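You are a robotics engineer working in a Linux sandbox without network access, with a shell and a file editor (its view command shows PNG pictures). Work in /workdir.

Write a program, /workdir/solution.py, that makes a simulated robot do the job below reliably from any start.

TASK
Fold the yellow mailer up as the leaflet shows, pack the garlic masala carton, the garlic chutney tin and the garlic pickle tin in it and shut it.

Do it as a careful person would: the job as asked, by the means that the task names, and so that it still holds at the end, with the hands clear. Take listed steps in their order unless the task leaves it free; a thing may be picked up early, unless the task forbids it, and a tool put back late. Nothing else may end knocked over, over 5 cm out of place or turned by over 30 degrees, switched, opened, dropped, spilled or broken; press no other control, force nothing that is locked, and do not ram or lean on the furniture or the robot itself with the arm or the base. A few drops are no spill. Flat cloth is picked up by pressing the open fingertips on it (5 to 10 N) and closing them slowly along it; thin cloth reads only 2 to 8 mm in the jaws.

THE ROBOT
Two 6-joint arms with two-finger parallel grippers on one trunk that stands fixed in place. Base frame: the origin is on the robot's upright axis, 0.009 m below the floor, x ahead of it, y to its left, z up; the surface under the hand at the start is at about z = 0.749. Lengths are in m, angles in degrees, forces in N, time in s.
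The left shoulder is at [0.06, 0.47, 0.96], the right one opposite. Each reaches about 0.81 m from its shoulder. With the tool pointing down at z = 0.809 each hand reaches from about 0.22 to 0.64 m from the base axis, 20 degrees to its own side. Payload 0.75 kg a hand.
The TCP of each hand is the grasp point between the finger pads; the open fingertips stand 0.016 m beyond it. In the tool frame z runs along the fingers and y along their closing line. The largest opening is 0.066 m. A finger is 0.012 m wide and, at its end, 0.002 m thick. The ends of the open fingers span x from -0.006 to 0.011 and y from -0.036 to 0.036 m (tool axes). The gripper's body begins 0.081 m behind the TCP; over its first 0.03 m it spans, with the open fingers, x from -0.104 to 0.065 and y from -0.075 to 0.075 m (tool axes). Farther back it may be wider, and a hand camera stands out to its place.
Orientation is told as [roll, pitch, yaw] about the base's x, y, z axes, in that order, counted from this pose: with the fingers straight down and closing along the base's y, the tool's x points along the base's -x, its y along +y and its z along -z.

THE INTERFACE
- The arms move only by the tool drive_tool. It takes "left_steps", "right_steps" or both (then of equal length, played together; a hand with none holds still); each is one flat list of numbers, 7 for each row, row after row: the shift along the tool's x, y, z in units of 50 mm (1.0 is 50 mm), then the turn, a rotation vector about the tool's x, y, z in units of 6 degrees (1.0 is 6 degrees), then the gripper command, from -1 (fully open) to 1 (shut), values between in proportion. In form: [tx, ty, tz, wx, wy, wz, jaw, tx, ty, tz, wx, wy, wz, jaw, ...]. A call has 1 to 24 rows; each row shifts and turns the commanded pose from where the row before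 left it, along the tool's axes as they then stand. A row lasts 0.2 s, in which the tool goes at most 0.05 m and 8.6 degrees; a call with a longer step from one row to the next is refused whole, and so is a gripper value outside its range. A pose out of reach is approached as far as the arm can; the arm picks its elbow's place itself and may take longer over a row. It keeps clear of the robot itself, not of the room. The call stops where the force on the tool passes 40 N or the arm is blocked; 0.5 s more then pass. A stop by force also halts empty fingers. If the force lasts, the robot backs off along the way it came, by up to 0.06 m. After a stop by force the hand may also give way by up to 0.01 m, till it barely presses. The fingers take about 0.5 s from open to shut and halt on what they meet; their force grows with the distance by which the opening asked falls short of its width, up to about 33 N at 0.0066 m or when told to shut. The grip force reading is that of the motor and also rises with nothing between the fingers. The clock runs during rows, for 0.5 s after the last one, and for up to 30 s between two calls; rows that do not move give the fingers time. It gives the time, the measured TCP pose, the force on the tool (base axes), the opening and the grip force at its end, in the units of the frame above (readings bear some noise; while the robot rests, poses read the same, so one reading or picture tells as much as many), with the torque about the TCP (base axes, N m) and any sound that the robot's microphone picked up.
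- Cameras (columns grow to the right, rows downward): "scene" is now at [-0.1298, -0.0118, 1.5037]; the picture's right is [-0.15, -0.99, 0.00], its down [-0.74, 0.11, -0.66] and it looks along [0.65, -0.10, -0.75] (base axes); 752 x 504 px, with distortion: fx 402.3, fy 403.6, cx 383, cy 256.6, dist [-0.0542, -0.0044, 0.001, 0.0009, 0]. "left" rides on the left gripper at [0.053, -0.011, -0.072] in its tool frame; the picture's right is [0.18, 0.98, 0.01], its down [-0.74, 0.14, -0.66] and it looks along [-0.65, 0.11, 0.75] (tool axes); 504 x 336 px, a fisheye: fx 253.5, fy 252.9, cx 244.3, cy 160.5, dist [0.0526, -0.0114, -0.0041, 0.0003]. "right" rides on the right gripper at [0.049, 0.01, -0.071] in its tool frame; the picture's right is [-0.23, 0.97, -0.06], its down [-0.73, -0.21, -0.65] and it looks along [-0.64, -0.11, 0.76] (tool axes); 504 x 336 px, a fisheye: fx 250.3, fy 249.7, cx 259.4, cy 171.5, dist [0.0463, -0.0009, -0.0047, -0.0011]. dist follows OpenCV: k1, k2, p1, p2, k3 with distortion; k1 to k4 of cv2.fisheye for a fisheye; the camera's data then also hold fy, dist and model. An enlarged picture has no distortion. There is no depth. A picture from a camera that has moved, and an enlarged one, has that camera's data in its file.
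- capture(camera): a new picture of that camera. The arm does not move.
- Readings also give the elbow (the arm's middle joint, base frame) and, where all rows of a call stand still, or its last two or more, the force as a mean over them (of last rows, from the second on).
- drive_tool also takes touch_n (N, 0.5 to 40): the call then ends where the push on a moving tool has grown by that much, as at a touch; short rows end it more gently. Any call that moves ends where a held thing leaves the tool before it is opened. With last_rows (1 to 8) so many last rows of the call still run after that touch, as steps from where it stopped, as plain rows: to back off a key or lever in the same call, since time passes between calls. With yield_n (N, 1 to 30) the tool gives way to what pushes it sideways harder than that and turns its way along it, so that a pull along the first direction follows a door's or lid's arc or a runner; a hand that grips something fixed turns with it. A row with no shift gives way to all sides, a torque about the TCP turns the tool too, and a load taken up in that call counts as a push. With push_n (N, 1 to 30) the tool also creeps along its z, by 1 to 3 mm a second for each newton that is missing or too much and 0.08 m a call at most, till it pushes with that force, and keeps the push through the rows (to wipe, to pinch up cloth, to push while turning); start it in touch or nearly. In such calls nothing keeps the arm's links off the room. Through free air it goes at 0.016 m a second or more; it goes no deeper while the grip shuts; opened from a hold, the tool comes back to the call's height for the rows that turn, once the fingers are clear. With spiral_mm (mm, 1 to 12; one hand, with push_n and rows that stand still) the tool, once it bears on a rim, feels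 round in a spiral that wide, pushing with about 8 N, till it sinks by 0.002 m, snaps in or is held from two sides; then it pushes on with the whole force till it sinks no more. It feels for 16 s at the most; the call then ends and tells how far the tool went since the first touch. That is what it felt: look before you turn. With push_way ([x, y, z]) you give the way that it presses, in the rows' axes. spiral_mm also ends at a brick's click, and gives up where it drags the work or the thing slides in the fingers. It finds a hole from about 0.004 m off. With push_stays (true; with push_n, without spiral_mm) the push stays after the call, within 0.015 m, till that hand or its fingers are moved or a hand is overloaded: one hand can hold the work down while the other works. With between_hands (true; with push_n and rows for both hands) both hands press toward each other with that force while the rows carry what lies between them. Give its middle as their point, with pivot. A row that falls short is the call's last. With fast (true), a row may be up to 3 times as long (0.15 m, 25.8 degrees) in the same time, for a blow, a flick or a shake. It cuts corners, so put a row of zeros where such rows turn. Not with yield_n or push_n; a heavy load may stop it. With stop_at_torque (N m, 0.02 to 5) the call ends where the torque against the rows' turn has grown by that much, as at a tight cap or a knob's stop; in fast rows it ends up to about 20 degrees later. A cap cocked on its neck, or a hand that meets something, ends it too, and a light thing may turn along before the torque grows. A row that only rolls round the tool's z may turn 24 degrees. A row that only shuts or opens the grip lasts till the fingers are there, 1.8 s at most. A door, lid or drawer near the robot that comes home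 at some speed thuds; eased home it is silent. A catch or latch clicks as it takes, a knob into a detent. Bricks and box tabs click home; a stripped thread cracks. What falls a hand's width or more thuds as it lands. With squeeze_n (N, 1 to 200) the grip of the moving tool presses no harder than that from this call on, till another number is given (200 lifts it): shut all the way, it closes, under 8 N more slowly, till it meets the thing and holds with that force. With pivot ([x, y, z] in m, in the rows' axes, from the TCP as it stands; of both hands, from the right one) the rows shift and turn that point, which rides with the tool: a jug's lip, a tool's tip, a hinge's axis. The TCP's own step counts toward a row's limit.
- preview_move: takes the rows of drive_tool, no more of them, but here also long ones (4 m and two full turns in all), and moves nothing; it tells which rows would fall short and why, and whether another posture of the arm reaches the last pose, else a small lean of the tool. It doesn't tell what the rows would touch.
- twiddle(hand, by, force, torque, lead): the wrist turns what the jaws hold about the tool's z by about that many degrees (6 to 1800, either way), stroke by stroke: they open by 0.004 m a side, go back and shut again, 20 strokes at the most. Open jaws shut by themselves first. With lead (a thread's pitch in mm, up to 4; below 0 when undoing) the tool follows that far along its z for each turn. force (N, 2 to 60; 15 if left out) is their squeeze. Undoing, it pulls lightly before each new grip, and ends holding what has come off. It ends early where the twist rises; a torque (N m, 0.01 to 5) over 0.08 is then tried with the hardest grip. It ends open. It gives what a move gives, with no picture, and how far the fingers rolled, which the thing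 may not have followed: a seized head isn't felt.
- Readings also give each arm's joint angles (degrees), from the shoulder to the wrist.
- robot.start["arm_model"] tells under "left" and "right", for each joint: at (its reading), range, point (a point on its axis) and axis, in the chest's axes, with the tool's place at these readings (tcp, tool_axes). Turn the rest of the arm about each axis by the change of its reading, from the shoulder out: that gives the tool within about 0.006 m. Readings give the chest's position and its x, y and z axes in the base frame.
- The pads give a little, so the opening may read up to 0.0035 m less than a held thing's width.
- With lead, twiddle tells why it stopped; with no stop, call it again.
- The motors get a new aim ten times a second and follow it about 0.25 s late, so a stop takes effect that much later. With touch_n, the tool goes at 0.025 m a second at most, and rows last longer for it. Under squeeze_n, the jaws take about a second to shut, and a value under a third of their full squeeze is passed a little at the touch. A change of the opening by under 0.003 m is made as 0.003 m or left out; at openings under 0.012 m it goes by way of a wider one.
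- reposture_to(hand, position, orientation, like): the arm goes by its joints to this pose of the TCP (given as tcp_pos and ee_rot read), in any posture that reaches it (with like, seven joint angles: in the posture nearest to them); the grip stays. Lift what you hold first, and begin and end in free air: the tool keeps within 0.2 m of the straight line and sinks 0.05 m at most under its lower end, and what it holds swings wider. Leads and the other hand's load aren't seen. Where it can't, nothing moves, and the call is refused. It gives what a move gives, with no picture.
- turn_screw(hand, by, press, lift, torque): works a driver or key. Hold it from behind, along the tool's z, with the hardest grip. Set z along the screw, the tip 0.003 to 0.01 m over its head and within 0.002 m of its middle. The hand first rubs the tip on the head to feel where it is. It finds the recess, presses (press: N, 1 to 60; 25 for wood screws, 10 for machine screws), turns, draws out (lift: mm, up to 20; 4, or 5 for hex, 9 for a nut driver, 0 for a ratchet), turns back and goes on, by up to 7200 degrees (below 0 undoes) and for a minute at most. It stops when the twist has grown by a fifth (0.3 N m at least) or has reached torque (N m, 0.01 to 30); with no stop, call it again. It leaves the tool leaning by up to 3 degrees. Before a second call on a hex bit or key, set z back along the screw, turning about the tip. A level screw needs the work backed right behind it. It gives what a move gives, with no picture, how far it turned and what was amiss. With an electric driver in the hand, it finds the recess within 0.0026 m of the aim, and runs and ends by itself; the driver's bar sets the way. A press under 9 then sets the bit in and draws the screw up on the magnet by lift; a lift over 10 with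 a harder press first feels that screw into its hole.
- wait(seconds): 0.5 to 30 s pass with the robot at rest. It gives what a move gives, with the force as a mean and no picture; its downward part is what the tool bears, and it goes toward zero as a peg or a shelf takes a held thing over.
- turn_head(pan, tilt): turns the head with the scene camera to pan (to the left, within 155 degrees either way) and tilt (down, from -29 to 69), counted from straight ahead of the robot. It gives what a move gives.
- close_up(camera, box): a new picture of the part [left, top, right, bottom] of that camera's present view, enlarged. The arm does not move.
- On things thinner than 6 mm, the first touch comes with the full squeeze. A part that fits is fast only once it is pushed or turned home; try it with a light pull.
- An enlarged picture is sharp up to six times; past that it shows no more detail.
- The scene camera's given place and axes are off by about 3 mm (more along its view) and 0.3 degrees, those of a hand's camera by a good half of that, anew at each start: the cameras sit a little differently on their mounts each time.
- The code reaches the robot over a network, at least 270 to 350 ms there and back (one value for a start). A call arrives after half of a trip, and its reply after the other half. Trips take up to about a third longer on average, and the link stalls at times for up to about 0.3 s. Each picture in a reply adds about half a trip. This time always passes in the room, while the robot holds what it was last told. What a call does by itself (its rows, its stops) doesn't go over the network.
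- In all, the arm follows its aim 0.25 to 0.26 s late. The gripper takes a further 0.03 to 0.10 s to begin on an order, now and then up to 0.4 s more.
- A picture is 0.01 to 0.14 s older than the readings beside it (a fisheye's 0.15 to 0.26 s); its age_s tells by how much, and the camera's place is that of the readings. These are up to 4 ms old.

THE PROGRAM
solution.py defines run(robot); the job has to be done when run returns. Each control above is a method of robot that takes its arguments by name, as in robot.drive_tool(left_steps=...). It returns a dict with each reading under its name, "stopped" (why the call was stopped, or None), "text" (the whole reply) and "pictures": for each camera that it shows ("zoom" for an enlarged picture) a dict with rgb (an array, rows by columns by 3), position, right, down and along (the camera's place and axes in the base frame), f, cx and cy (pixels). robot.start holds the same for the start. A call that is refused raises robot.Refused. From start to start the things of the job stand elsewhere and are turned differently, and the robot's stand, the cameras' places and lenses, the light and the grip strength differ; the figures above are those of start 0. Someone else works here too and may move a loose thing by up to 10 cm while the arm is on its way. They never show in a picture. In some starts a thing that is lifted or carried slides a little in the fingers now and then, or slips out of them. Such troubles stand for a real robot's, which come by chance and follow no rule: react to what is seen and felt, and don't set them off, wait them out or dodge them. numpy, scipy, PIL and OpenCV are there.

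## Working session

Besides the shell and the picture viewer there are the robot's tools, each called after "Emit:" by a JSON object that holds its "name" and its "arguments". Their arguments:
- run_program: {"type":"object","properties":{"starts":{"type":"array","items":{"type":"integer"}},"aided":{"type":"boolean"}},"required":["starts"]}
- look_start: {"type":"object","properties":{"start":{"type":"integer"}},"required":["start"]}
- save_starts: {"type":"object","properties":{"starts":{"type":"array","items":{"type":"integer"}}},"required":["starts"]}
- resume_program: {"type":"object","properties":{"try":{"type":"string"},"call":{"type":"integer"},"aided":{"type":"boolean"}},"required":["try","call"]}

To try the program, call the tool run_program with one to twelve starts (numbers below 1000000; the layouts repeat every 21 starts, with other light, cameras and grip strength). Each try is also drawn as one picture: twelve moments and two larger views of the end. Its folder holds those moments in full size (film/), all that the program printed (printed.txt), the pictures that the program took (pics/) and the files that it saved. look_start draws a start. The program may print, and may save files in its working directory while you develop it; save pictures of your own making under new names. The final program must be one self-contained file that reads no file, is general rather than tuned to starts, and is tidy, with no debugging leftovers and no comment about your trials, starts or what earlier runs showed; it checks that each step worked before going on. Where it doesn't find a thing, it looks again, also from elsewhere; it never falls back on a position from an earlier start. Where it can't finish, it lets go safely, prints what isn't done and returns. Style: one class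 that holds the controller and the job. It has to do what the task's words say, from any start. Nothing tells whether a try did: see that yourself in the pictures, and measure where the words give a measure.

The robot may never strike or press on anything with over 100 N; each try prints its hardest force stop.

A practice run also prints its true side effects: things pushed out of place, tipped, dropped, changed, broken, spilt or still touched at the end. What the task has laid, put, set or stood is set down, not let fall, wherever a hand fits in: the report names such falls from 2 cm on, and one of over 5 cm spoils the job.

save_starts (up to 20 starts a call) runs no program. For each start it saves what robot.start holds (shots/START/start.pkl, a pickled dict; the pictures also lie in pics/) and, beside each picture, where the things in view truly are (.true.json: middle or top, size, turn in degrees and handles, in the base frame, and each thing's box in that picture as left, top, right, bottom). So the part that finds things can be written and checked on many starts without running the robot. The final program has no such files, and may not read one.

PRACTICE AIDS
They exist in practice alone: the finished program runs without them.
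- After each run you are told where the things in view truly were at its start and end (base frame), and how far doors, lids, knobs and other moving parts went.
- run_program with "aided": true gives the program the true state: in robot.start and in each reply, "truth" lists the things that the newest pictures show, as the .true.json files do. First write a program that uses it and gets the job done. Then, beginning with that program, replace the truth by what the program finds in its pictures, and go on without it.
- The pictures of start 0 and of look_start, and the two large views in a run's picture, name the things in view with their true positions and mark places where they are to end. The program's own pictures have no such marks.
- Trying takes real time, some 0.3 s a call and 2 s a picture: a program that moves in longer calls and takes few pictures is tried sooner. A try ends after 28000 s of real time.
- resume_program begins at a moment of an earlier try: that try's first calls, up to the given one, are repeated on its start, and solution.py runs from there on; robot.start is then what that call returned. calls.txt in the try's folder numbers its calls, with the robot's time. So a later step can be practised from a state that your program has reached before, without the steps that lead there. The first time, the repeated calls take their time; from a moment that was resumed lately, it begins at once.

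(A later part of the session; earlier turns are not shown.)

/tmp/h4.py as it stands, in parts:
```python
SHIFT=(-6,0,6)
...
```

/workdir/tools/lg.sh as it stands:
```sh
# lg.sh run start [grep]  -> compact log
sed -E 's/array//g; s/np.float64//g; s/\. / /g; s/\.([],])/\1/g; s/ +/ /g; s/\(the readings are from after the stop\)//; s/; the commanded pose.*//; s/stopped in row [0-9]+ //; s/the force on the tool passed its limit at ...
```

View /workdir/runs/077_start70/film.png

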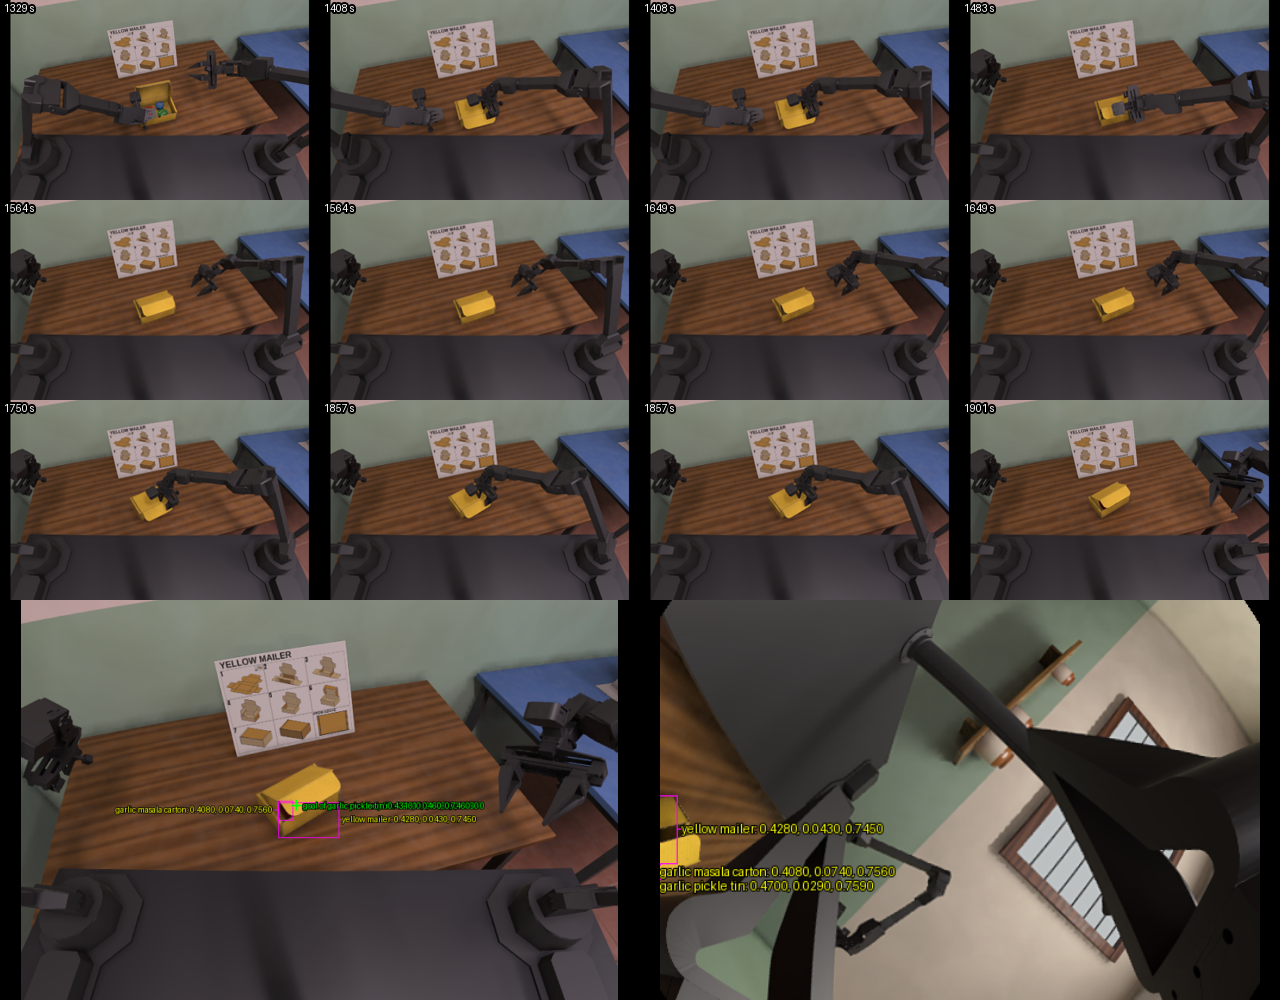

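```bash
cd /workdir
cat src/a_head.py src/b_arm.py
```

```text
"""Fold a roll-end mailer from its flat blank, pack three goods in it and shut it.

Lengths are in mm, angles in degrees and forces in N. The mailer's frame has its origin in the
middle of the base panel, x toward the lid and z up. Moves on the mailer are written for the left
hand and mirrored for the right one. Card springs back, so each crease is folded far beyond its
right angle, held there and eased back.
"""
from contextlib import suppress

import cv2
import numpy as np
from numpy.linalg import inv, norm
from scipy.ndimage import map_coordinates
from scipy.optimize import least_squares
from scipy.spatial.transform import Rotation

LEFT, RIGHT = "left", "right"
SIDE = {LEFT: 1, RIGHT: -1}
OTHER = {LEFT: RIGHT, RIGHT: LEFT}

# The robot. Its deck reaches out to DECK[0] and up to DECK[1].
DOWN = np.diag([-1.0, 1.0, -1.0])
SHOULDER = {h: np.array([60.0, 470.0 * side, 960.0]) for h, side in SIDE.items()}
UPPER_ARM, FOREARM, WRIST = np.array([59.55, 0.0, 300.0]), 300.0, 199.7
TIP = np.array([2.5, 0.0, 16.0])
DECK = (178, 833)
OPEN = 66
HOME = (5, -20, 125)
JOINT_RANGE = np.array([[-175, -104, 12, -175, -105, -175], [175, 70, 165, 175, 126, 175]])
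JOINT_STIFFNESS = np.array([43, 265, 227, 10, 37, 10.4])
FINGER_EDGES = np.array([[(-8.9, 35.0, -3.45), (-2.5, 33.25, 14.55)],
                         [(-1.0, 33.05, 16.45), (6.7, 33.05, 16.45)],
                         [(8.4, 36.0, 14.55), (12.1, 43.5, -3.45)]])
FINGER_BALLS = np.array([(2, 2, 10, 7), (1, 7, -6, 13), (-1, 13, -28, 21), (-2, 14, -56, 30)])
HAND_BALLS = np.array([(0, -55, -90, 24), (0, 55, -90, 24), (0, -22, -90, 30), (0, 22, -90, 30),
                       (51, 0, -72, 20), (-45, 0, -100, 22), (-85, 0, -110, 33),
                       (0, 0, -130, 40), (0, 0, -165, 40)])

# The goods in the order of packing: colour channel, rough size, corner of the tray, hand's lean.
CARTON = "masala carton"
GOODS = {"pickle tin": (2, (48, 48, 24), (1, -1), 25),
         "chutney tin": (1, (52, 52, 21), (-1, -1), 0),
         CARTON: (0, (48, 75, 20), (0, 1), 10)}

# The blank's panels: parent, distance and direction of the crease, outline on the left half.
EAR = [(121.5, 95), (119, 127), (106, 151), (69.5, 151), (65.8, 147.5), (65.8, 95)]
SLOT = [(19.5, 88.8), (19.5, 93.8), (45, 93.8), (45, 88.8)]
PANELS = {
    "base": (None, 0, 0, [(61.5, 98.1), (-61.5, 98.1)]),
    "back": ("base", 61.5, 0, [(124.8, 95), (61.5, 95)]),
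    "front": ("base", 61.5, 180, [(-61.5, 95), (-124, 95), (-124, 11), (-116, 8), (-113, 1)]),
    "lid": ("back", 124.8, 0, [(244.8, 87), (124.8, 87)]),
    "flap": ("lid", 244.8, 0, [(300.3, 62), (298.8, 69.7), (294.4, 76.1), (288, 80.5),
                               (280, 82), (244.8, 82)]),
    "wing": ("lid", 87, 90, [(237.5, 87), (217, 140), (176.5, 140), (150, 122), (139, 112),
                             (131, 100), (127, 87)]),
    "back_ear": ("back", 95, 90, EAR),
    "front_ear": ("front", 95, 90, [(-x, y) for x, y in EAR[::-1]]),
    "outer": ("base", 98.1, 90, [(61.5, 98.1), (61.5, 161.3), (-61.5, 161.3), (-61.5, 98.1)]),
    "top": ("outer", 161.3, 90, [(58.5, 161.3), (58.5, 168.1), (-58.5, 168.1), (-58.5, 161.3)]),
    "inner": ("top", 168.1, 90, [(58.5, 168.1), (55.5, 228), (-55.5, 228), (-58.5, 168.1)]),
}
PARTS = [(name, side) for name, panel in PANELS.items() for side in (1, -1)
         if side == 1 or panel[2] == 90]

# A side wall is either rolled in or has sprung back some way.
SIDE_SHAPES = [dict(outer=90, top=90, inner=90)] + [
    dict(outer=outer, top=curl / 2, inner=curl / 2)
    for outer in range(0, 66, 5) for curl in range(0, 125, 8)]

# The lid is shut, or ajar with the flap behind the front wall, or open with the flap free.
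LID_SHAPES = [dict(lid=lid, flap=min(104, 171 - 0.9 * lid)) for lid in range(91, 62, -4)] + [
    dict(lid=lid, flap=flap) for lid in range(0, 85, 6) for flap in range(40, 101, 10)
    if lid + flap < 160]


def cos(angle):
    return np.cos(np.radians(angle))


def sin(angle):
    return np.sin(np.radians(angle))


def bearing(x, y):
    return np.degrees(np.arctan2(y, x))


def unit(vectors):
    return vectors / (norm(vectors, axis=-1, keepdims=True) + 1e-9)


def rot(axis, angle):
    c, s = cos(angle), sin(angle)
    return np.array({"x": [[1, 0, 0], [0, c, -s], [0, s, c]],
                     "y": [[c, 0, s], [0, 1, 0], [-s, 0, c]],
                     "z": [[c, -s, 0], [s, c, 0], [0, 0, 1]]}[axis])


def to_turn(matrix):
    return Rotation.from_matrix(matrix).as_rotvec(degrees=True)


def from_turn(vector):
    return Rotation.from_rotvec(vector, degrees=True).as_matrix()


def pose(position=(0, 0, 0), axes=np.eye(3)):
    matrix = np.eye(4)
    matrix[:3, :3], matrix[:3, 3] = axes, position
    return matrix


def apply(matrix, points):
    return np.asarray(points) @ matrix[:3, :3].T + matrix[:3, 3]


def heading(matrix):
    return bearing(*matrix[:2, 0])


def nudge(change, pivot=np.zeros(3)):
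    """The rigid motion that turns by change[3:6] about the pivot and shifts by change[:3]."""
    axes = from_turn(change[3:6])
    return pose(pivot - axes @ pivot + change[:3], axes)


def difference(a, b):
    """Shift and turn from pose a to pose b."""
    return np.r_[b[:3, 3] - a[:3, 3], to_turn(b[:3, :3] @ a[:3, :3].T)]


def blend(a, b, share):
    return nudge(difference(a, b) * share, a[:3, 3]) @ a


def steps_between(a, b, step, turn):
    change = difference(a, b)
    return max(norm(change[:3]) / step, norm(change[3:]) / turn, 0.1)


def hand(point=(0, 0, 0), tilt=0, toward=90, spin=0, lean=0):
    """Fingertips at a point: spun, tilted toward a direction, then leaned toward the front."""
    axes = rot("y", -lean) @ rot("z", toward - 90) @ rot("x", -tilt) @ rot("z", spin)
    return pose(point, axes @ DOWN)


def forward(h, q):
    """The tool's pose and the elbow's place at these joint angles."""
    axes = rot("z", -SIDE[h] * q[0]) @ rot("y", q[1])
    elbow = SHOULDER[h] + axes @ UPPER_ARM
    axes = axes @ rot("y", q[2])
    wrist = elbow + axes[:, 2] * FOREARM
    axes = axes @ rot("z", -SIDE[h] * q[3]) @ rot("y", q[4]) @ rot("z", -SIDE[h] * q[5])
    return pose(wrist + axes[:, 2] * WRIST, axes), elbow


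def inverse(h, tool, bend):
    """Joint angles for a tool pose, with the wrist bent down (bend 1) or up (bend -1)."""
    x, y, z = tool[:3, 3] - tool[:3, 2] * WRIST - SHOULDER[h]
    far, slope, upper = norm([x, y, z]), bearing(z, np.hypot(x, y)), norm(UPPER_ARM)

    def corner(a, b):
        return np.degrees(np.arccos(np.clip((a * a + far * far - b * b) / (2 * a * far), -1, 1)))

    shoulder = slope - corner(upper, FOREARM) - bearing(UPPER_ARM[2], UPPER_ARM[0])
    forearm = slope + corner(FOREARM, upper)
    rest = bend * (rot("z", bearing(x, y)) @ rot("y", forearm)).T @ tool[:3, :3]
    return np.array([-SIDE[h] * bearing(x, y), shoulder, forearm - shoulder,
                     -SIDE[h] * bearing(rest[0, 2], rest[1, 2]),
                     bend * np.degrees(np.arccos(np.clip(bend * rest[2, 2], -1, 1))),
                     -SIDE[h] * bearing(-rest[2, 0], rest[2, 1])])


def crease(name, side, angle):
    """The motion of a panel against its parent."""
    _, distance, direction, _ = PANELS[name]
    along = rot("z", direction * side)
    axes = along @ rot("y", -angle) @ along.T
    return pose(distance * (along[:, 0] - axes @ along[:, 0]), axes)


def frame(name, angles):
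    """The motion of a left or middle panel from its place in the flat blank."""
    if name == "base":
        return np.eye(4)
    return frame(PANELS[name][0], angles) @ crease(name, 1, angles.get(name, 0))


def part(name, side):
    return PARTS.index((name, side if PANELS[name][2] == 90 else 1))


def project(view, points):
    seen = apply(inv(view["pose"]), points)
    flat = seen[..., :2] / np.maximum(seen[..., 2:], 1)
    if "dist" in view:
        radius = norm(flat, axis=-1, keepdims=True) + 1e-9
        if view["model"] == "fisheye":
            angle = np.arctan(radius)
            flat *= angle / radius * np.polyval([*view["dist"][::-1], 1], angle ** 2)
        else:
            flat *= np.polyval([*view["dist"][1::-1], 1], np.minimum(radius ** 2, 2.5))
    return flat * [view["f"], view.get("fy", view["f"])] + [view["cx"], view["cy"]]


def sample(image, pixels):
    return map_coordinates(image, [pixels[..., 1], pixels[..., 0]], order=1, cval=np.nan)


def find_edges(image, pixels, normals, reach):
    """How far along each normal the picture darkens most, and by what share it does."""
    offsets = np.linspace(-reach, reach, 41)
    line = pixels[:, None] + normals[:, None] * offsets[:, None]
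    light, dark = sample(image, line - normals[:, None]), sample(image, line + normals[:, None])
    drop = np.nan_to_num(light - dark)
    best = np.arange(len(pixels)), (drop * (1 - 0.3 * (offsets / reach) ** 2)).argmax(1)
    return offsets[best[1]], drop[best] / (np.nan_to_num(light[best]) + 0.5)


class MailerJob:
    """The arms' controller, the perception and the steps of the job."""

    def __init__(self, robot):
        self.robot = robot
        self.reply = robot.start
        self.clicks = 0
        self.aim, self.want, self.force, self.sliding, self.adrift = {}, {}, {}, {}, set()
        self.gap = {h: OPEN for h in SIDE}
        self.droop = {h: np.zeros(6) for h in SIDE}
        for h in SIDE:
            self.restart(h)
        self.errors = {h: np.zeros((3, 6)) for h in SIDE}  # of the joints, the stand, the camera
        self.pinched, self.on_wall, self.busy = {}, None, LEFT
        self.mailer = pose((330, 0, 745))
        self.folds, self.seen_folds = np.zeros((2, len(PARTS)))
        self.goods = {}
        self.scene = self.table = self.leaflet = None
        self.build_blank()

    # ------------------------------------------------------------------ the arms

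    def reading(self, h):
        axes = Rotation.from_euler("xyz", self.reply[h + "_ee_rot"], degrees=True).as_matrix()
        return pose(np.array(self.reply[h + "_tcp_pos"]) * 1e3, axes @ DOWN)

    def joints(self, h):
        return inverse(h, self.reading(h), 1 if self.reply[h + "_joint angles"][-2] > 0 else -1)

    def width(self, h):
        return self.reply[h + "_gripper_width"] * 1e3

    def bend(self, h):
        return 1 if self.want[h][4] > 0 else -1

    def tool(self, h, q):
        """Where the tool truly is when the joints read q."""
        joints, stand, _ = self.errors[h]
        return nudge(stand, SHOULDER[h]) @ forward(h, q + joints)[0]

    def solve(self, h, tips, bend=None):
        """The joint readings that truly bring the fingertips to a pose."""
        joints, stand, _ = self.errors[h]
        tool = inv(nudge(stand, SHOULDER[h])) @ tips @ pose(-TIP)
        return inverse(h, tool, bend or self.bend(h)) - joints

    def tips(self, h):
        return self.tool(h, self.want[h]) @ pose(TIP)

    def at(self, h, tips, gap=0, force=(0, 0, 0), mailer=None):
        """A target (pose, opening, force) from one in the mailer's frame."""
        mirror = np.diag([1, SIDE[h], 1, 1])
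        place = (self.mailer if mailer is None else mailer) @ mirror
        return place @ tips @ mirror, gap, place[:3, :3] @ force

    def by(self, h, shift=(0, 0, 0), back=0, gap=None):
        """The present target, shifted in the mailer's axes and drawn back along the fingers."""
        shift = self.mailer[:3, :3] @ (np.array(shift) * [1, SIDE[h], 1])
        tips = pose(shift) @ self.tips(h) @ pose((0, 0, -back))
        return tips, self.gap[h] if gap is None else gap, np.zeros(3)

    def balls(self, h, q, gap):
        """Centres and radii of balls that cover the fingers, the hand and the forearm."""
        fingers = [(FINGER_BALLS + [0, gap / 2, 0, 0]) * [1, side, 1, 1] for side in (1, -1)]
        balls, tool = np.vstack([*fingers, HAND_BALLS]), self.tool(h, q)
        forearm = np.linspace(apply(tool, (0, 0, -WRIST)), forward(h, q)[1], 9)
        return np.vstack([apply(tool, balls[:, :3]), forearm]), np.r_[balls[:, 3], [36] * 9]

    def margin(self, h, tips, gap=OPEN, bend=1):
        """How far a pose keeps from the joints' ends, the deck, the table and the leaflet."""
        q = self.solve(h, tips, bend)
        centres, radii = self.balls(h, q, gap)
        rooms = [(centres[:, ::2] - DECK).max(1), centres[:, 2] - self.mailer[2, 3] + 10]
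        if self.leaflet is not None:
            x, y, z = apply(inv(self.leaflet), centres).T
            rooms.append(np.maximum(0.25 * z - x, abs(y) - 230))
        return min((q - JOINT_RANGE[0]).min(), (JOINT_RANGE[1] - q).min(), abs(q[4]) - 12,
                   (np.array(rooms) - radii).min())

    def easiest(self, h, options, target, enough=4):
        """The first option whose target keeps enough margin, or else the one that keeps most."""
        return max(options, key=lambda option: min(self.margin(h, *target(option)[:2]), enough))

    def move(self, ways, step=25, turn=6, **options):
        """Take each hand along straight lines through its targets."""
        ways = {h: way if isinstance(way, list) else [way] for h, way in ways.items()}
        now, plan = {h: (self.tips(h), self.gap[h], self.force[h]) for h in ways}, []
        for k in range(max(map(len, ways.values()))):
            goal = {h: way[min(k, len(way) - 1)] for h, way in ways.items()}
            count = np.ceil(max(max(steps_between(now[h][0], goal[h][0], step, turn),
                                    norm(goal[h][2] - now[h][2]) / 2) for h in ways))
            for share in np.arange(1, count + 1) / count:
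                plan.append({h: (self.solve(h, blend(now[h][0], goal[h][0], share)),
                                 *(a + (b - a) * share for a, b in zip(now[h][1:], goal[h][1:])))
                             for h in ways})
            now = goal
        self.play(plan, **options)

    def swing(self, ways, gap=None):
        """Take each arm through its postures, along straight lines of the joint angles."""
        paths = {h: [self.want[h]] for h in ways}
        for h, path in paths.items():
            if h in self.adrift:
                self.droop[h] = np.zeros(6)
                self.restart(h)
                with suppress(self.robot.Refused):
                    self.anchor(h)
            for q in ways[h]:
                tools = [forward(h, p)[0] for p in np.linspace(path[-1], q, 9)]
                count = max(8 * max(steps_between(a, b, 42, 7.8) for a, b in zip(tools, tools[1:])),
                            abs(q - path[-1]).max() / 14)
                path += list(np.linspace(path[-1], q, int(count) + 2)[1:])
        self.play([{h: (path[min(k, len(path) - 1)], self.gap[h] if gap is None else gap,
                        np.zeros(3)) for h, path in paths.items()}
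                   for k in range(1, max(map(len, paths.values())))])

    def command(self, h, q, force):
        """The pose to ask of the soft joints so that they reach q and push with the force."""
        self.sliding[h] = np.clip(self.sliding[h] + (q - self.want[h]) / 0.08, -1, 1)
        load = 0.2 + 0.5 * sin(q[1] + 11) + 0.25 * sin(q[1] + q[2])
        friction = np.array([0.15, load, 0.37, 0.22, 0.2, 0.18]) * self.sliding[h]
        sag = np.array([0, load + 0.17, 0.25, 0, 0.15, 0]) + self.droop[h]
        push = np.zeros(6)
        if force.any():
            ends = np.array([apply(forward(h, q + d)[0], TIP) for d in np.eye(7, 6) * 0.01])
            torque = (ends[:6] - ends[6]) / np.radians(0.01) @ force / 1e3
            push = np.degrees(torque / JOINT_STIFFNESS)
        return forward(h, q + friction - sag + push)[0]

    def play(self, plan, still=0, free=False, firm=False, **options):
        """Drive through a plan of (joints, opening, force).

        With free, the plan ends in free air, and the joints' droop is learnt from it. With firm,
        a stop by force is no mishap. A call that ends early resets the aim of both arms.
        """
        hands = list(plan[0])
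        self.busy = hands[0]
        for _ in range(4):
            if self.send(self.rows(plan), still, options):
                break
            holders = {h: (self.want[h], self.gap[h], self.force[h])
                       for h in SIDE if self.force[h].any()}
            for h in SIDE:
                self.restart(h)
            if self.reply["stopped"] and "held thing" not in self.reply["text"]:
                if firm:
                    return
                raise RuntimeError(f"the {hands[0]} hand has met something")
            off = [sum(norm(row[h][0] - self.want[h]) for h in hands) for row in plan]
            plan = [{**holders, **row} for row in plan[np.argmin(off) + 1:] or plan[-1:]]
        for h in hands:
            lag = self.joints(h) - self.want[h]
            if abs(lag).max() > 25:
                raise RuntimeError(f"the {h} arm does not follow")
            if free and self.want[h][2] > 25:
                lag[3::2] *= sin(self.want[h][4]) ** 2
                self.droop[h] = np.clip(self.droop[h] + 0.7 * np.clip(lag, -1, 1), -1.5, 1.5)
                if abs(lag[:3]).max() > 1.2:
                    self.adrift.add(h)

    def restart(self, h):
        """Go on from where an arm has come to rest; its aim is then only known roughly."""
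        self.want[h], self.force[h], self.sliding[h] = self.joints(h), np.zeros(3), np.zeros(6)
        self.aim[h] = self.command(h, self.want[h], self.force[h])
        self.adrift.add(h)

    def anchor(self, h):
        """Tell an arm its aim outright, whereas rows only add to the last aim."""
        turn = Rotation.from_matrix(self.aim[h][:3, :3] @ DOWN).as_euler("xyz", degrees=True)
        self.reply = self.robot.reposture_to(
            hand=h, position=(self.aim[h][:3, 3] / 1e3).tolist(), orientation=turn.tolist(),
            like=np.insert(self.want[h], 2, 0).tolist())
        self.adrift.discard(h)

    def rows(self, plan):
        rows = {h: [] for h in plan[0]}
        for entry in plan:
            goals, count = {}, 0
            for h, (q, gap, force) in entry.items():
                goals[h] = self.command(h, q, force)
                count = max(count, steps_between(self.aim[h], goals[h], 48, 8.4),
                            abs(q - self.want[h]).max() / 14)
                self.want[h], self.gap[h], self.force[h] = q, gap, force
            for h, goal in goals.items():
                for left in np.arange(np.ceil(count), 0, -1):
                    aim = blend(self.aim[h], goal, 1 / left)
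                    change, self.aim[h] = inv(self.aim[h]) @ aim, aim
                    rows[h].append([*change[:3, 3] / 50, *to_turn(change[:3, :3]) / 6,
                                    np.clip(1 - 2 * self.gap[h] / OPEN, -1, 1)])
        return rows

    def send(self, rows, still, options):
        """Play rows in as many calls as they take; false if one of them ended early."""
        rows = {h: np.array(some + [[0] * 6 + some[-1][6:]] * still) for h, some in rows.items()}
        for k in range(0, max(map(len, rows.values())), 24):
            steps = {h + "_steps": some[k:k + 24].ravel().tolist() for h, some in rows.items()}
            self.reply = self.robot.drive_tool(**steps, **options)
            self.clicks += str(self.reply.get("heard")).count("click")
            if self.reply["stopped"] or any(words in self.reply["text"]
                                            for words in ("out of reach", "held thing")):
                return False
        return True

    def wait(self, seconds):
        self.reply = self.robot.wait(seconds=seconds)

    def home(self, *hands):
        away = [h for h in hands if norm(self.want[h][:3] - HOME) > 1]
        if away:
            self.swing({h: [np.r_[HOME, self.want[h][3:]]] for h in away})

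    def go(self, h, target, bend=1):
        """Travel to a target in free air; the wrist makes its large turns at home."""
        q, gap = self.solve(h, target[0], bend), target[1]
        way = [np.r_[HOME, self.want[h][3:]], np.r_[HOME, q[3:]], q]
        if bend != self.bend(h):
            across = np.r_[HOME, 0, 25 * bend, (q[5] + self.want[h][5]) / 2]
            self.swing({h: [way.pop(0), across * [1, 1, 1, 1, -1, 1]]}, gap)
            self.want[h], self.aim[h] = across, forward(h, across)[0]
            self.anchor(h)
        elif abs(q - self.want[h])[3:].max() < 50:
            way = [q]
        self.swing({h: way}, gap)
```

```bash
cd /workdir && cat src/c_eyes.py; W=130 bash tools/lg.sh 076 70 'cup' | head -12
```

```text
    # ------------------------------------------------------------------ seeing the mailer

    def build_blank(self):
        """Sample the panels' edges on both faces and draw a map of the flat blank."""
        self.map = np.full((500, 500), 255, np.uint8)
        edges = []
        for k, (name, side) in enumerate(PARTS):
            half = np.array(PANELS[name][3], float)
            both = [half, half[::-1] * [1, -1]]
            loops = [both[side < 0] if PANELS[name][2] == 90 else np.vstack(both)]
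            cv2.fillPoly(self.map, [np.int32(np.round(loops[0] + [150, 250]))], k)
            if name == "base":
                loops += [(np.array(SLOT) * [x, y])[::x * y] for x in (1, -1) for y in (1, -1)]
            for loop in loops:
                for a, b in zip(loop, np.roll(loop, -1, 0)):
                    count, (x, y) = int(norm(b - a) // 4), unit(b - a)
                    edges += [[*a + (b - a) * (i + 0.5) / count, face, y, -x, 0, k]
                              for i in range(count) for face in (1.5, -1.5)]
        edges = np.array(edges)
        self.points, self.outward, self.owner = edges[:, :3], edges[:, 3:6], edges[:, 6].astype(int)
        self.cut = self.panel_at(self.points + 2 * self.outward) == 255

    def panel_at(self, points):
        cell = np.clip(np.round(points[..., :2] + [150, 250]), 0, 499).astype(int)
        return self.map[cell[..., 1], cell[..., 0]]

    def angles(self, h):
        return {name: self.folds[part(name, SIDE[h])] for name in PANELS}

    def slope(self, h, name):
        return np.degrees(np.arccos(min(frame(name, self.angles(h))[2, 2], 1)))

    def expect(self, h, **angles):
        for name, angle in angles.items():
            self.folds[part(name, SIDE[h])] = angle

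    def shape(self, place, folds):
        """The panels' frames and the edge samples in the base frame."""
        frames = [place]
        for (name, side), angle in zip(PARTS[1:], folds[1:]):
            frames.append(frames[part(PANELS[name][0], side)] @ crease(name, side, angle))
        frames = np.array(frames)
        own = frames[self.owner]
        return frames, np.einsum("nij,nj->ni", own[:, :3, :3], self.points) + own[:, :3, 3]

    def picture(self, camera, box=None):
        """A picture with its camera's true pose, its yellowness and what hides things in it."""
        if box is None:
            reply = self.robot.capture(camera=camera)
        else:
            reply = self.robot.close_up(camera=camera, box=box)
        view = dict(reply["pictures"][camera if box is None else "zoom"])
        view["pose"] = pose(np.array(view["position"]) * 1e3,
                            np.c_[view["right"], view["down"], view["along"]])
        if camera in SIDE:
            view["mount"] = inv(self.reading(camera)) @ view["pose"]
            view["pose"] = self.camera(camera, self.joints(camera), view["mount"])
        smooth = cv2.GaussianBlur(np.float32(view["rgb"]), (0, 0), 0.9)
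        yellow = np.maximum(smooth[..., 1] - smooth[..., 2], 0)
        view["yellow"] = yellow / max(np.percentile(yellow, 98), 30)
        view["arms"] = [self.balls(h, self.joints(h), self.width(h)) for h in SIDE]
        return view

    def camera(self, h, q, mount):
        return self.tool(h, q) @ nudge(self.errors[h][2]) @ mount

    def outline(self, view, place, folds):
        """The edge samples at which the yellow should end, their pixels and their normals."""
        frames, points = self.shape(place, folds)
        eye, axes = view["pose"][:3, 3], frames[self.owner, :3, :3]
        rays, ranges = unit(points - eye), norm(points - eye, axis=1)
        outward = np.einsum("nij,nj->ni", axes, self.outward)
        face = axes[:, :, 2] * self.points[:, 2:]
        pixels = project(view, points)
        seen = ((pixels > 6) & (pixels < np.array(view["yellow"].shape[::-1]) - 7)).all(1)
        if eye[0] < DECK[0]:
            seen &= eye[0] + rays[:, 0] * (DECK[1] - eye[2]) / rays[:, 2] > DECK[0] + 8
        for centres, radii in view["arms"]:
            along, away = rays @ (centres - eye).T, norm(centres - eye, axis=1)
            seen &= ~((away ** 2 - along ** 2 < (radii + 3) ** 2) & (along > radii + 10)
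                      & (along < ranges[:, None] + radii)).any(1)
        on_card, probes = np.zeros(len(points), bool), [points, points - face + 3 * outward]
        for k, back in enumerate(inv(frames)):
            start, ends = apply(back, eye), apply(back, probes)
            share = start[2] / (start[2] - ends[..., 2] + 1e-9)
            hit = self.panel_at(start + (ends - start) * share[..., None]) == k
            seen &= ~(hit[0] & (self.owner != k) & ((1 - share[0]) * ranges > 2))
            on_card |= hit[1]
        flank = (outward * rays).sum(1)
        flutes = self.cut & (flank < -0.35)
        seen &= np.where((face * rays).sum(1) < 0, flutes | ~on_card, flutes & on_card)
        dark = project(view, points + np.where(flank[:, None] < -0.35, -face, outward)) - pixels
        normals = unit(project(view, points + np.cross(outward, face)) - pixels)[:, ::-1] * [1, -1]
        normals *= np.sign((normals * dark).sum(1))[:, None]
        return seen, pixels[seen], normals[seen]

    def search(self, view, place, pivot, spread):
        """The mailer's best pose within a wide spread, by a shrinking random search."""
        seen = self.outline({**view, "arms": []}, place, self.folds)[0]
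        frames, points = self.shape(place, self.folds)
        outward = np.einsum("nij,nj->ni", frames[self.owner, :3, :3], self.outward)[seen][::2]
        points, shade = points[seen][::2] - pivot, np.log(view["yellow"] + 0.25)
        random = np.random.default_rng(0)
        tries = random.uniform(-1, 1, (6000, 6)) * spread
        for probe, scatter in ((14, 0.12), (10, 0.08), (7, 0.05), (5, 0.025), (3, 0)):
            turns, shifts = from_turn(tries[:, 3:]).transpose(0, 2, 1), pivot + tries[:, None, :3]
            light, dark = (sample(shade, project(view, (points + d * outward) @ turns + shifts))
                           for d in (-probe, probe))
            best = tries[np.argsort(-np.nansum(np.clip(light - dark, -0.45, 0.45), 1))[:20]]
            tries = np.repeat(best, 50, 0) + random.normal(size=(1000, 6)) * spread * scatter
        return nudge(best[0], pivot) @ place

    def align(self, view, place, folds, pivot, spread):
        """Pull the model's edges onto the picture's.

        Gives the pose, the folds, the share of edges that were met and the fit's covariance.
        """
        loose = np.flatnonzero(spread)
        prior, change = np.diag(np.r_[spread[loose], 0.5] ** -2.0), np.zeros(len(spread))

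        def state(x):
            return nudge(x, pivot) @ place, folds + x[6:]

        for reach in (14, 9, 6, 4, 3, 2.5):
            seen, pixels, normals = self.outline(view, *state(change))
            offsets, contrast = find_edges(view["yellow"], pixels, normals, reach)
            moved = [project(view, self.shape(*state(change + d))[1][seen])
                     for d in np.eye(len(change))[loose] * 0.1]
            slopes = np.c_[((moved - pixels) * normals).sum(2).T / 0.1, np.ones(len(pixels))]
            step = np.zeros(len(prior))
            for _ in range(6):
                miss = offsets - slopes @ step
                weight = np.clip(contrast / 0.08 - 0.5, 0, 1) / (1 + (4 * miss / reach) ** 2) / 2
                cover = inv(slopes.T * weight @ slopes + prior)
                step = cover @ (slopes.T @ (weight * offsets) - prior @ np.r_[change[loose], 0])
            change[loose] += step[:-1]
        met = ((abs(miss) < 1.5) & (contrast > 0.06)).sum() / max(len(miss), 60)
        return *state(change), met, cover

    def scan(self, view, h, shapes):
        """Of these sets of fold angles, take the one whose edges the picture shows best."""
        def score(shape):
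            self.expect(h, **shape)
            _, pixels, normals = self.outline(view, self.mailer, self.folds)
            offsets, contrast = find_edges(view["yellow"], pixels, normals, 5)
            return (np.clip(contrast / 0.08 - 0.5, 0, 1) * (1 - (offsets / 6) ** 2) - 0.45).sum()

        self.expect(h, **max(shapes, key=score))

    def zoom(self, border):
        """A close-up of the mailer and of a border round it, in pixels."""
        pixels = project(self.scene, self.shape(self.mailer, self.folds)[1])
        corners = [pixels.min(0) - border, pixels.max(0) + border]
        corners = np.clip(corners, 0, self.scene["yellow"].shape[::-1])
        return self.picture("scene", [int(x) for x in corners.ravel()])

    def look(self, h=LEFT, *choices, height=0, **unsure):
        """Measure the mailer's pose and folds; true if it lies about where it was thought to.

        Each choice is a list of shapes to pick from; so is a fold named with a range of angles.
        """
        before, expected, fits = self.mailer, self.folds.copy(), []
        choices += tuple([{name: angle} for angle in range(low, high + 1, 4)]
                         for name, (low, high) in unsure.items())
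        spread = np.r_[8, 8, height, 0, 0, 3, 0, np.where(abs(self.folds[1:]) > 4, 4, 1.5)]
        for attempt in range(3):
            if attempt:
                self.mailer = self.search(self.zoom(90), before, before[:3, 3],
                                          np.array([80, 80, 0, 0, 0, 20]) * (attempt + 0.5))
            view, pivot = self.zoom(22), self.mailer[:3, 3]
            if choices:
                self.mailer = self.align(view, self.mailer, self.folds, pivot, spread)[0]
            for shapes in choices:
                self.scan(view, h, shapes)
                spread[[6 + part(name, SIDE[h]) for name in shapes[0]]] = 8
            fits.append(self.align(view, self.mailer, self.folds, pivot, spread))
            if fits[-1][2] > 0.6:
                break
        place, folds, met, _ = max(fits, key=lambda fit: fit[2])
        if met < (0.6 if height else 0.45):
            self.mailer, self.folds = before, expected
            raise RuntimeError("the mailer is not in the shape that it should have")
        self.mailer, self.folds, self.seen_folds = place, folds, folds.copy()
        return steps_between(before, place, 12, 5) < 1

    def find_blank(self):
        """Find the flat blank, and the table's height from its size in the picture."""
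        for pan in (0, 30, -30):
            self.reply = self.robot.turn_head(pan=pan, tilt=52)
            self.scene = self.picture("scene")
            guess = pose(rot("z", pan) @ [340, 0, 745], rot("z", pan))
            self.mailer = self.search(self.scene, guess, guess[:3, 3], [140, 200, 0, 0, 0, 55])
            try:
                self.look(height=30)
                return self.look(height=5)
            except RuntimeError:
                continue
        raise RuntimeError("the mailer is not to be seen")

    # ------------------------------------------------------------------ calibrating the arms

    def sighting(self, h, spread):
        """A hand camera's pose over the blank as its picture shows it, or None."""
        view, q = self.picture(h), self.joints(h)
        pivot = self.tool(h, q)[:3, 3]
        place = self.search(view, self.mailer, pivot, np.repeat(spread, 3))
        loose = np.r_[np.repeat([20, 8], 3), np.zeros(len(PARTS))]
        place, _, met, cover = self.align(view, place, self.folds, pivot, loose)
        if met < 0.6:
            return None
        noise = cover[:6, :6] + np.diag(np.repeat([0.4, 0.1], 3) ** 2)
        return {"joints": q, "mount": view["mount"], "view": view,
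                "tool": self.mailer @ inv(place) @ view["pose"] @ inv(view["mount"]),
                "weight": inv(np.linalg.cholesky(noise))}

    @staticmethod
    def camera_shift(views):
        """How far a hand camera sits off its given place, from the open fingers' outlines."""
        red = np.mean([view["rgb"][..., 0] for view in views], 0) / 120
        view = {**views[0], "pose": np.mean([view["mount"] for view in views], 0)}
        shift = np.zeros(3)
        edges = np.array([np.linspace(*(edge * [1, side, 1])[::side], 10)
                          for side in (1, -1) for edge in FINGER_EDGES])

        def misses(x, ends, normals, clear):
            off = project(view, edges - x).reshape(-1, 2) - ends
            return np.r_[(off * normals).sum(1)[clear], 0.2 * x]

        for reach in (12, 6, 3, 2):
            pixels = project(view, edges - shift)
            normals = (unit(np.gradient(pixels, axis=1))[..., ::-1] * [-1, 1]).reshape(-1, 2)
            offsets, contrast = find_edges(red, pixels.reshape(-1, 2), normals, reach)
            ends = pixels.reshape(-1, 2) + normals * offsets[:, None]
            shift = least_squares(misses, shift, loss="cauchy", f_scale=reach / 5,
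                                  args=(ends, normals, contrast > 0.06)).x
        return shift

    def fit_errors(self, h, sightings):
        """Find the errors of an arm's joints, stand and camera that explain its sightings."""
        likely = np.zeros((3, 6))
        likely[2, :3] = self.camera_shift([seen["view"] for seen in sightings])
        spread = np.array([[2, 1.5, 1.5, 3, 3, 3], [6, 6, 6, 0.4, 0.4, 0.4],
                           [0.3, 0.3, 0.4, 0.2, 0.2, 0.2]])

        def misses(x):
            self.errors[h] = x.reshape(3, 6)
            off = [seen["weight"] @ difference(self.camera(h, seen["joints"], np.eye(4)),
                                               seen["tool"]) for seen in sightings]
            return np.r_[np.ravel(off), ((self.errors[h] - likely) / spread).ravel()]

        fit = least_squares(misses, self.errors[h].ravel(), loss="soft_l1", f_scale=2, ftol=1e-4)
        self.errors[h] = fit.x.reshape(3, 6)

    def calibrate(self, h):
        """Look at the flat blank with a hand's camera from many sides and fit the arm's errors."""
        stations = [((70, 110, 120), 12, 110, -20), ((100, 150, 70), 5, 90, 10),
                    ((30, 120, 70), 40, 100, 0), ((110, 170, 60), 25, 30, -40),
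                    ((20, 190, 50), 8, 90, -90), ((20, 20, 45), 20, 90, -80),
                    ((150, 110, 55), 35, 130, -110), ((130, 90, 50), 18, 150, -190)]
        sightings, seen = [], None
        for (x, y, z), tilt, toward, spin in stations * 2:
            x, y, z = self.mailer[:3, 3] * [0.7, 0.8 * SIDE[h], 1] + [x + 100, y, z]
            tips = self.at(h, hand((x, y, z + 40 * (not sightings)), tilt, toward, spin),
                           mailer=np.eye(4))[0]
            if self.margin(h, tips) < 3:
                continue
            self.swing({h: [self.solve(h, tips)]}, OPEN)
            self.move({h: self.by(h, (0, 0, -4))}, free=True)
            if not seen:
                self.look()
            seen = self.sighting(h, (8, 3) if sightings else (20, 8))
            if seen:
                sightings.append(seen)
                self.fit_errors(h, sightings)
            if len(sightings) == len(stations):
                break
        self.move({h: self.by(h, (0, 0, 60))})
        self.home(h)
        if len(sightings) < 5:
            raise RuntimeError(f"the {h} hand's camera does not make out the blank")

567 1344s > shut_lid:6.tuck_flap:14.cup:1 r w55.1 off[1.2 -4.5 -1.9] F19 TRUE[352 7 745 15 0] b89.4 f89.4 l2.7 k74.7 Lw89.1 Rw88.5
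569 1348s > shut_lid:6.tuck_flap:14.cup:1 r w46.2 off[1.1 -4.5 0.9] F16 TRUE[352 7 745 15 0] b89.4 f89.4 l3.0 k113.2 Lw89.1 Rw88.5
571 1350s > shut_lid:6.tuck_flap:14.cup:1 r w36.7 off[1.6 -4.8 1.6] F15 TRUE[352 7 745 15 0] f89.4 k130.7 Lw89.1 Rw88.5
576 1359s > shut_lid:6.tuck_flap:17.cup:1 r w36.7 off[-0.6 -4.5 -1 ] F14 TRUE[352 7 745 15 0] b91.2 f89.3 l11.9 k128.5 Lw89.1 Rw88
578 1362s > shut_lid:6.tuck_flap:17.cup:1 r w37.3 off[-1.3 -5 -1.8] F6 TRUE[352 7 745 15 0] b91.2 f89.3 l30.2 k125.9 Lw89.1 Rw88.5
580 1365s > shut_lid:6.tuck_flap:17.cup:1 r w37.3 off[-3.2 -2.8 -2 ] F7 TRUE[352 7 745 15 0] b91.2 f89.3 l44.4 k121.9 Lw89.1 Rw88.
582 1368s > shut_lid:6.tuck_flap:17.cup:1 r w37.5 off[-5.6 -1.1 -2.1] F7 TRUE[353 8 745 15 0] b91.2 f89.4 l62.6 k115.1 Lw89.1 Rw88
584 1370s > shut_lid:6.tuck_flap:17.cup:1 r w44.6 off[-3.3 -1.8 -1.2] F7 TRUE[354 8 745 16 0] b91.2 f89.4 l71.1 k102.5 Lw89.1 Rw88
```

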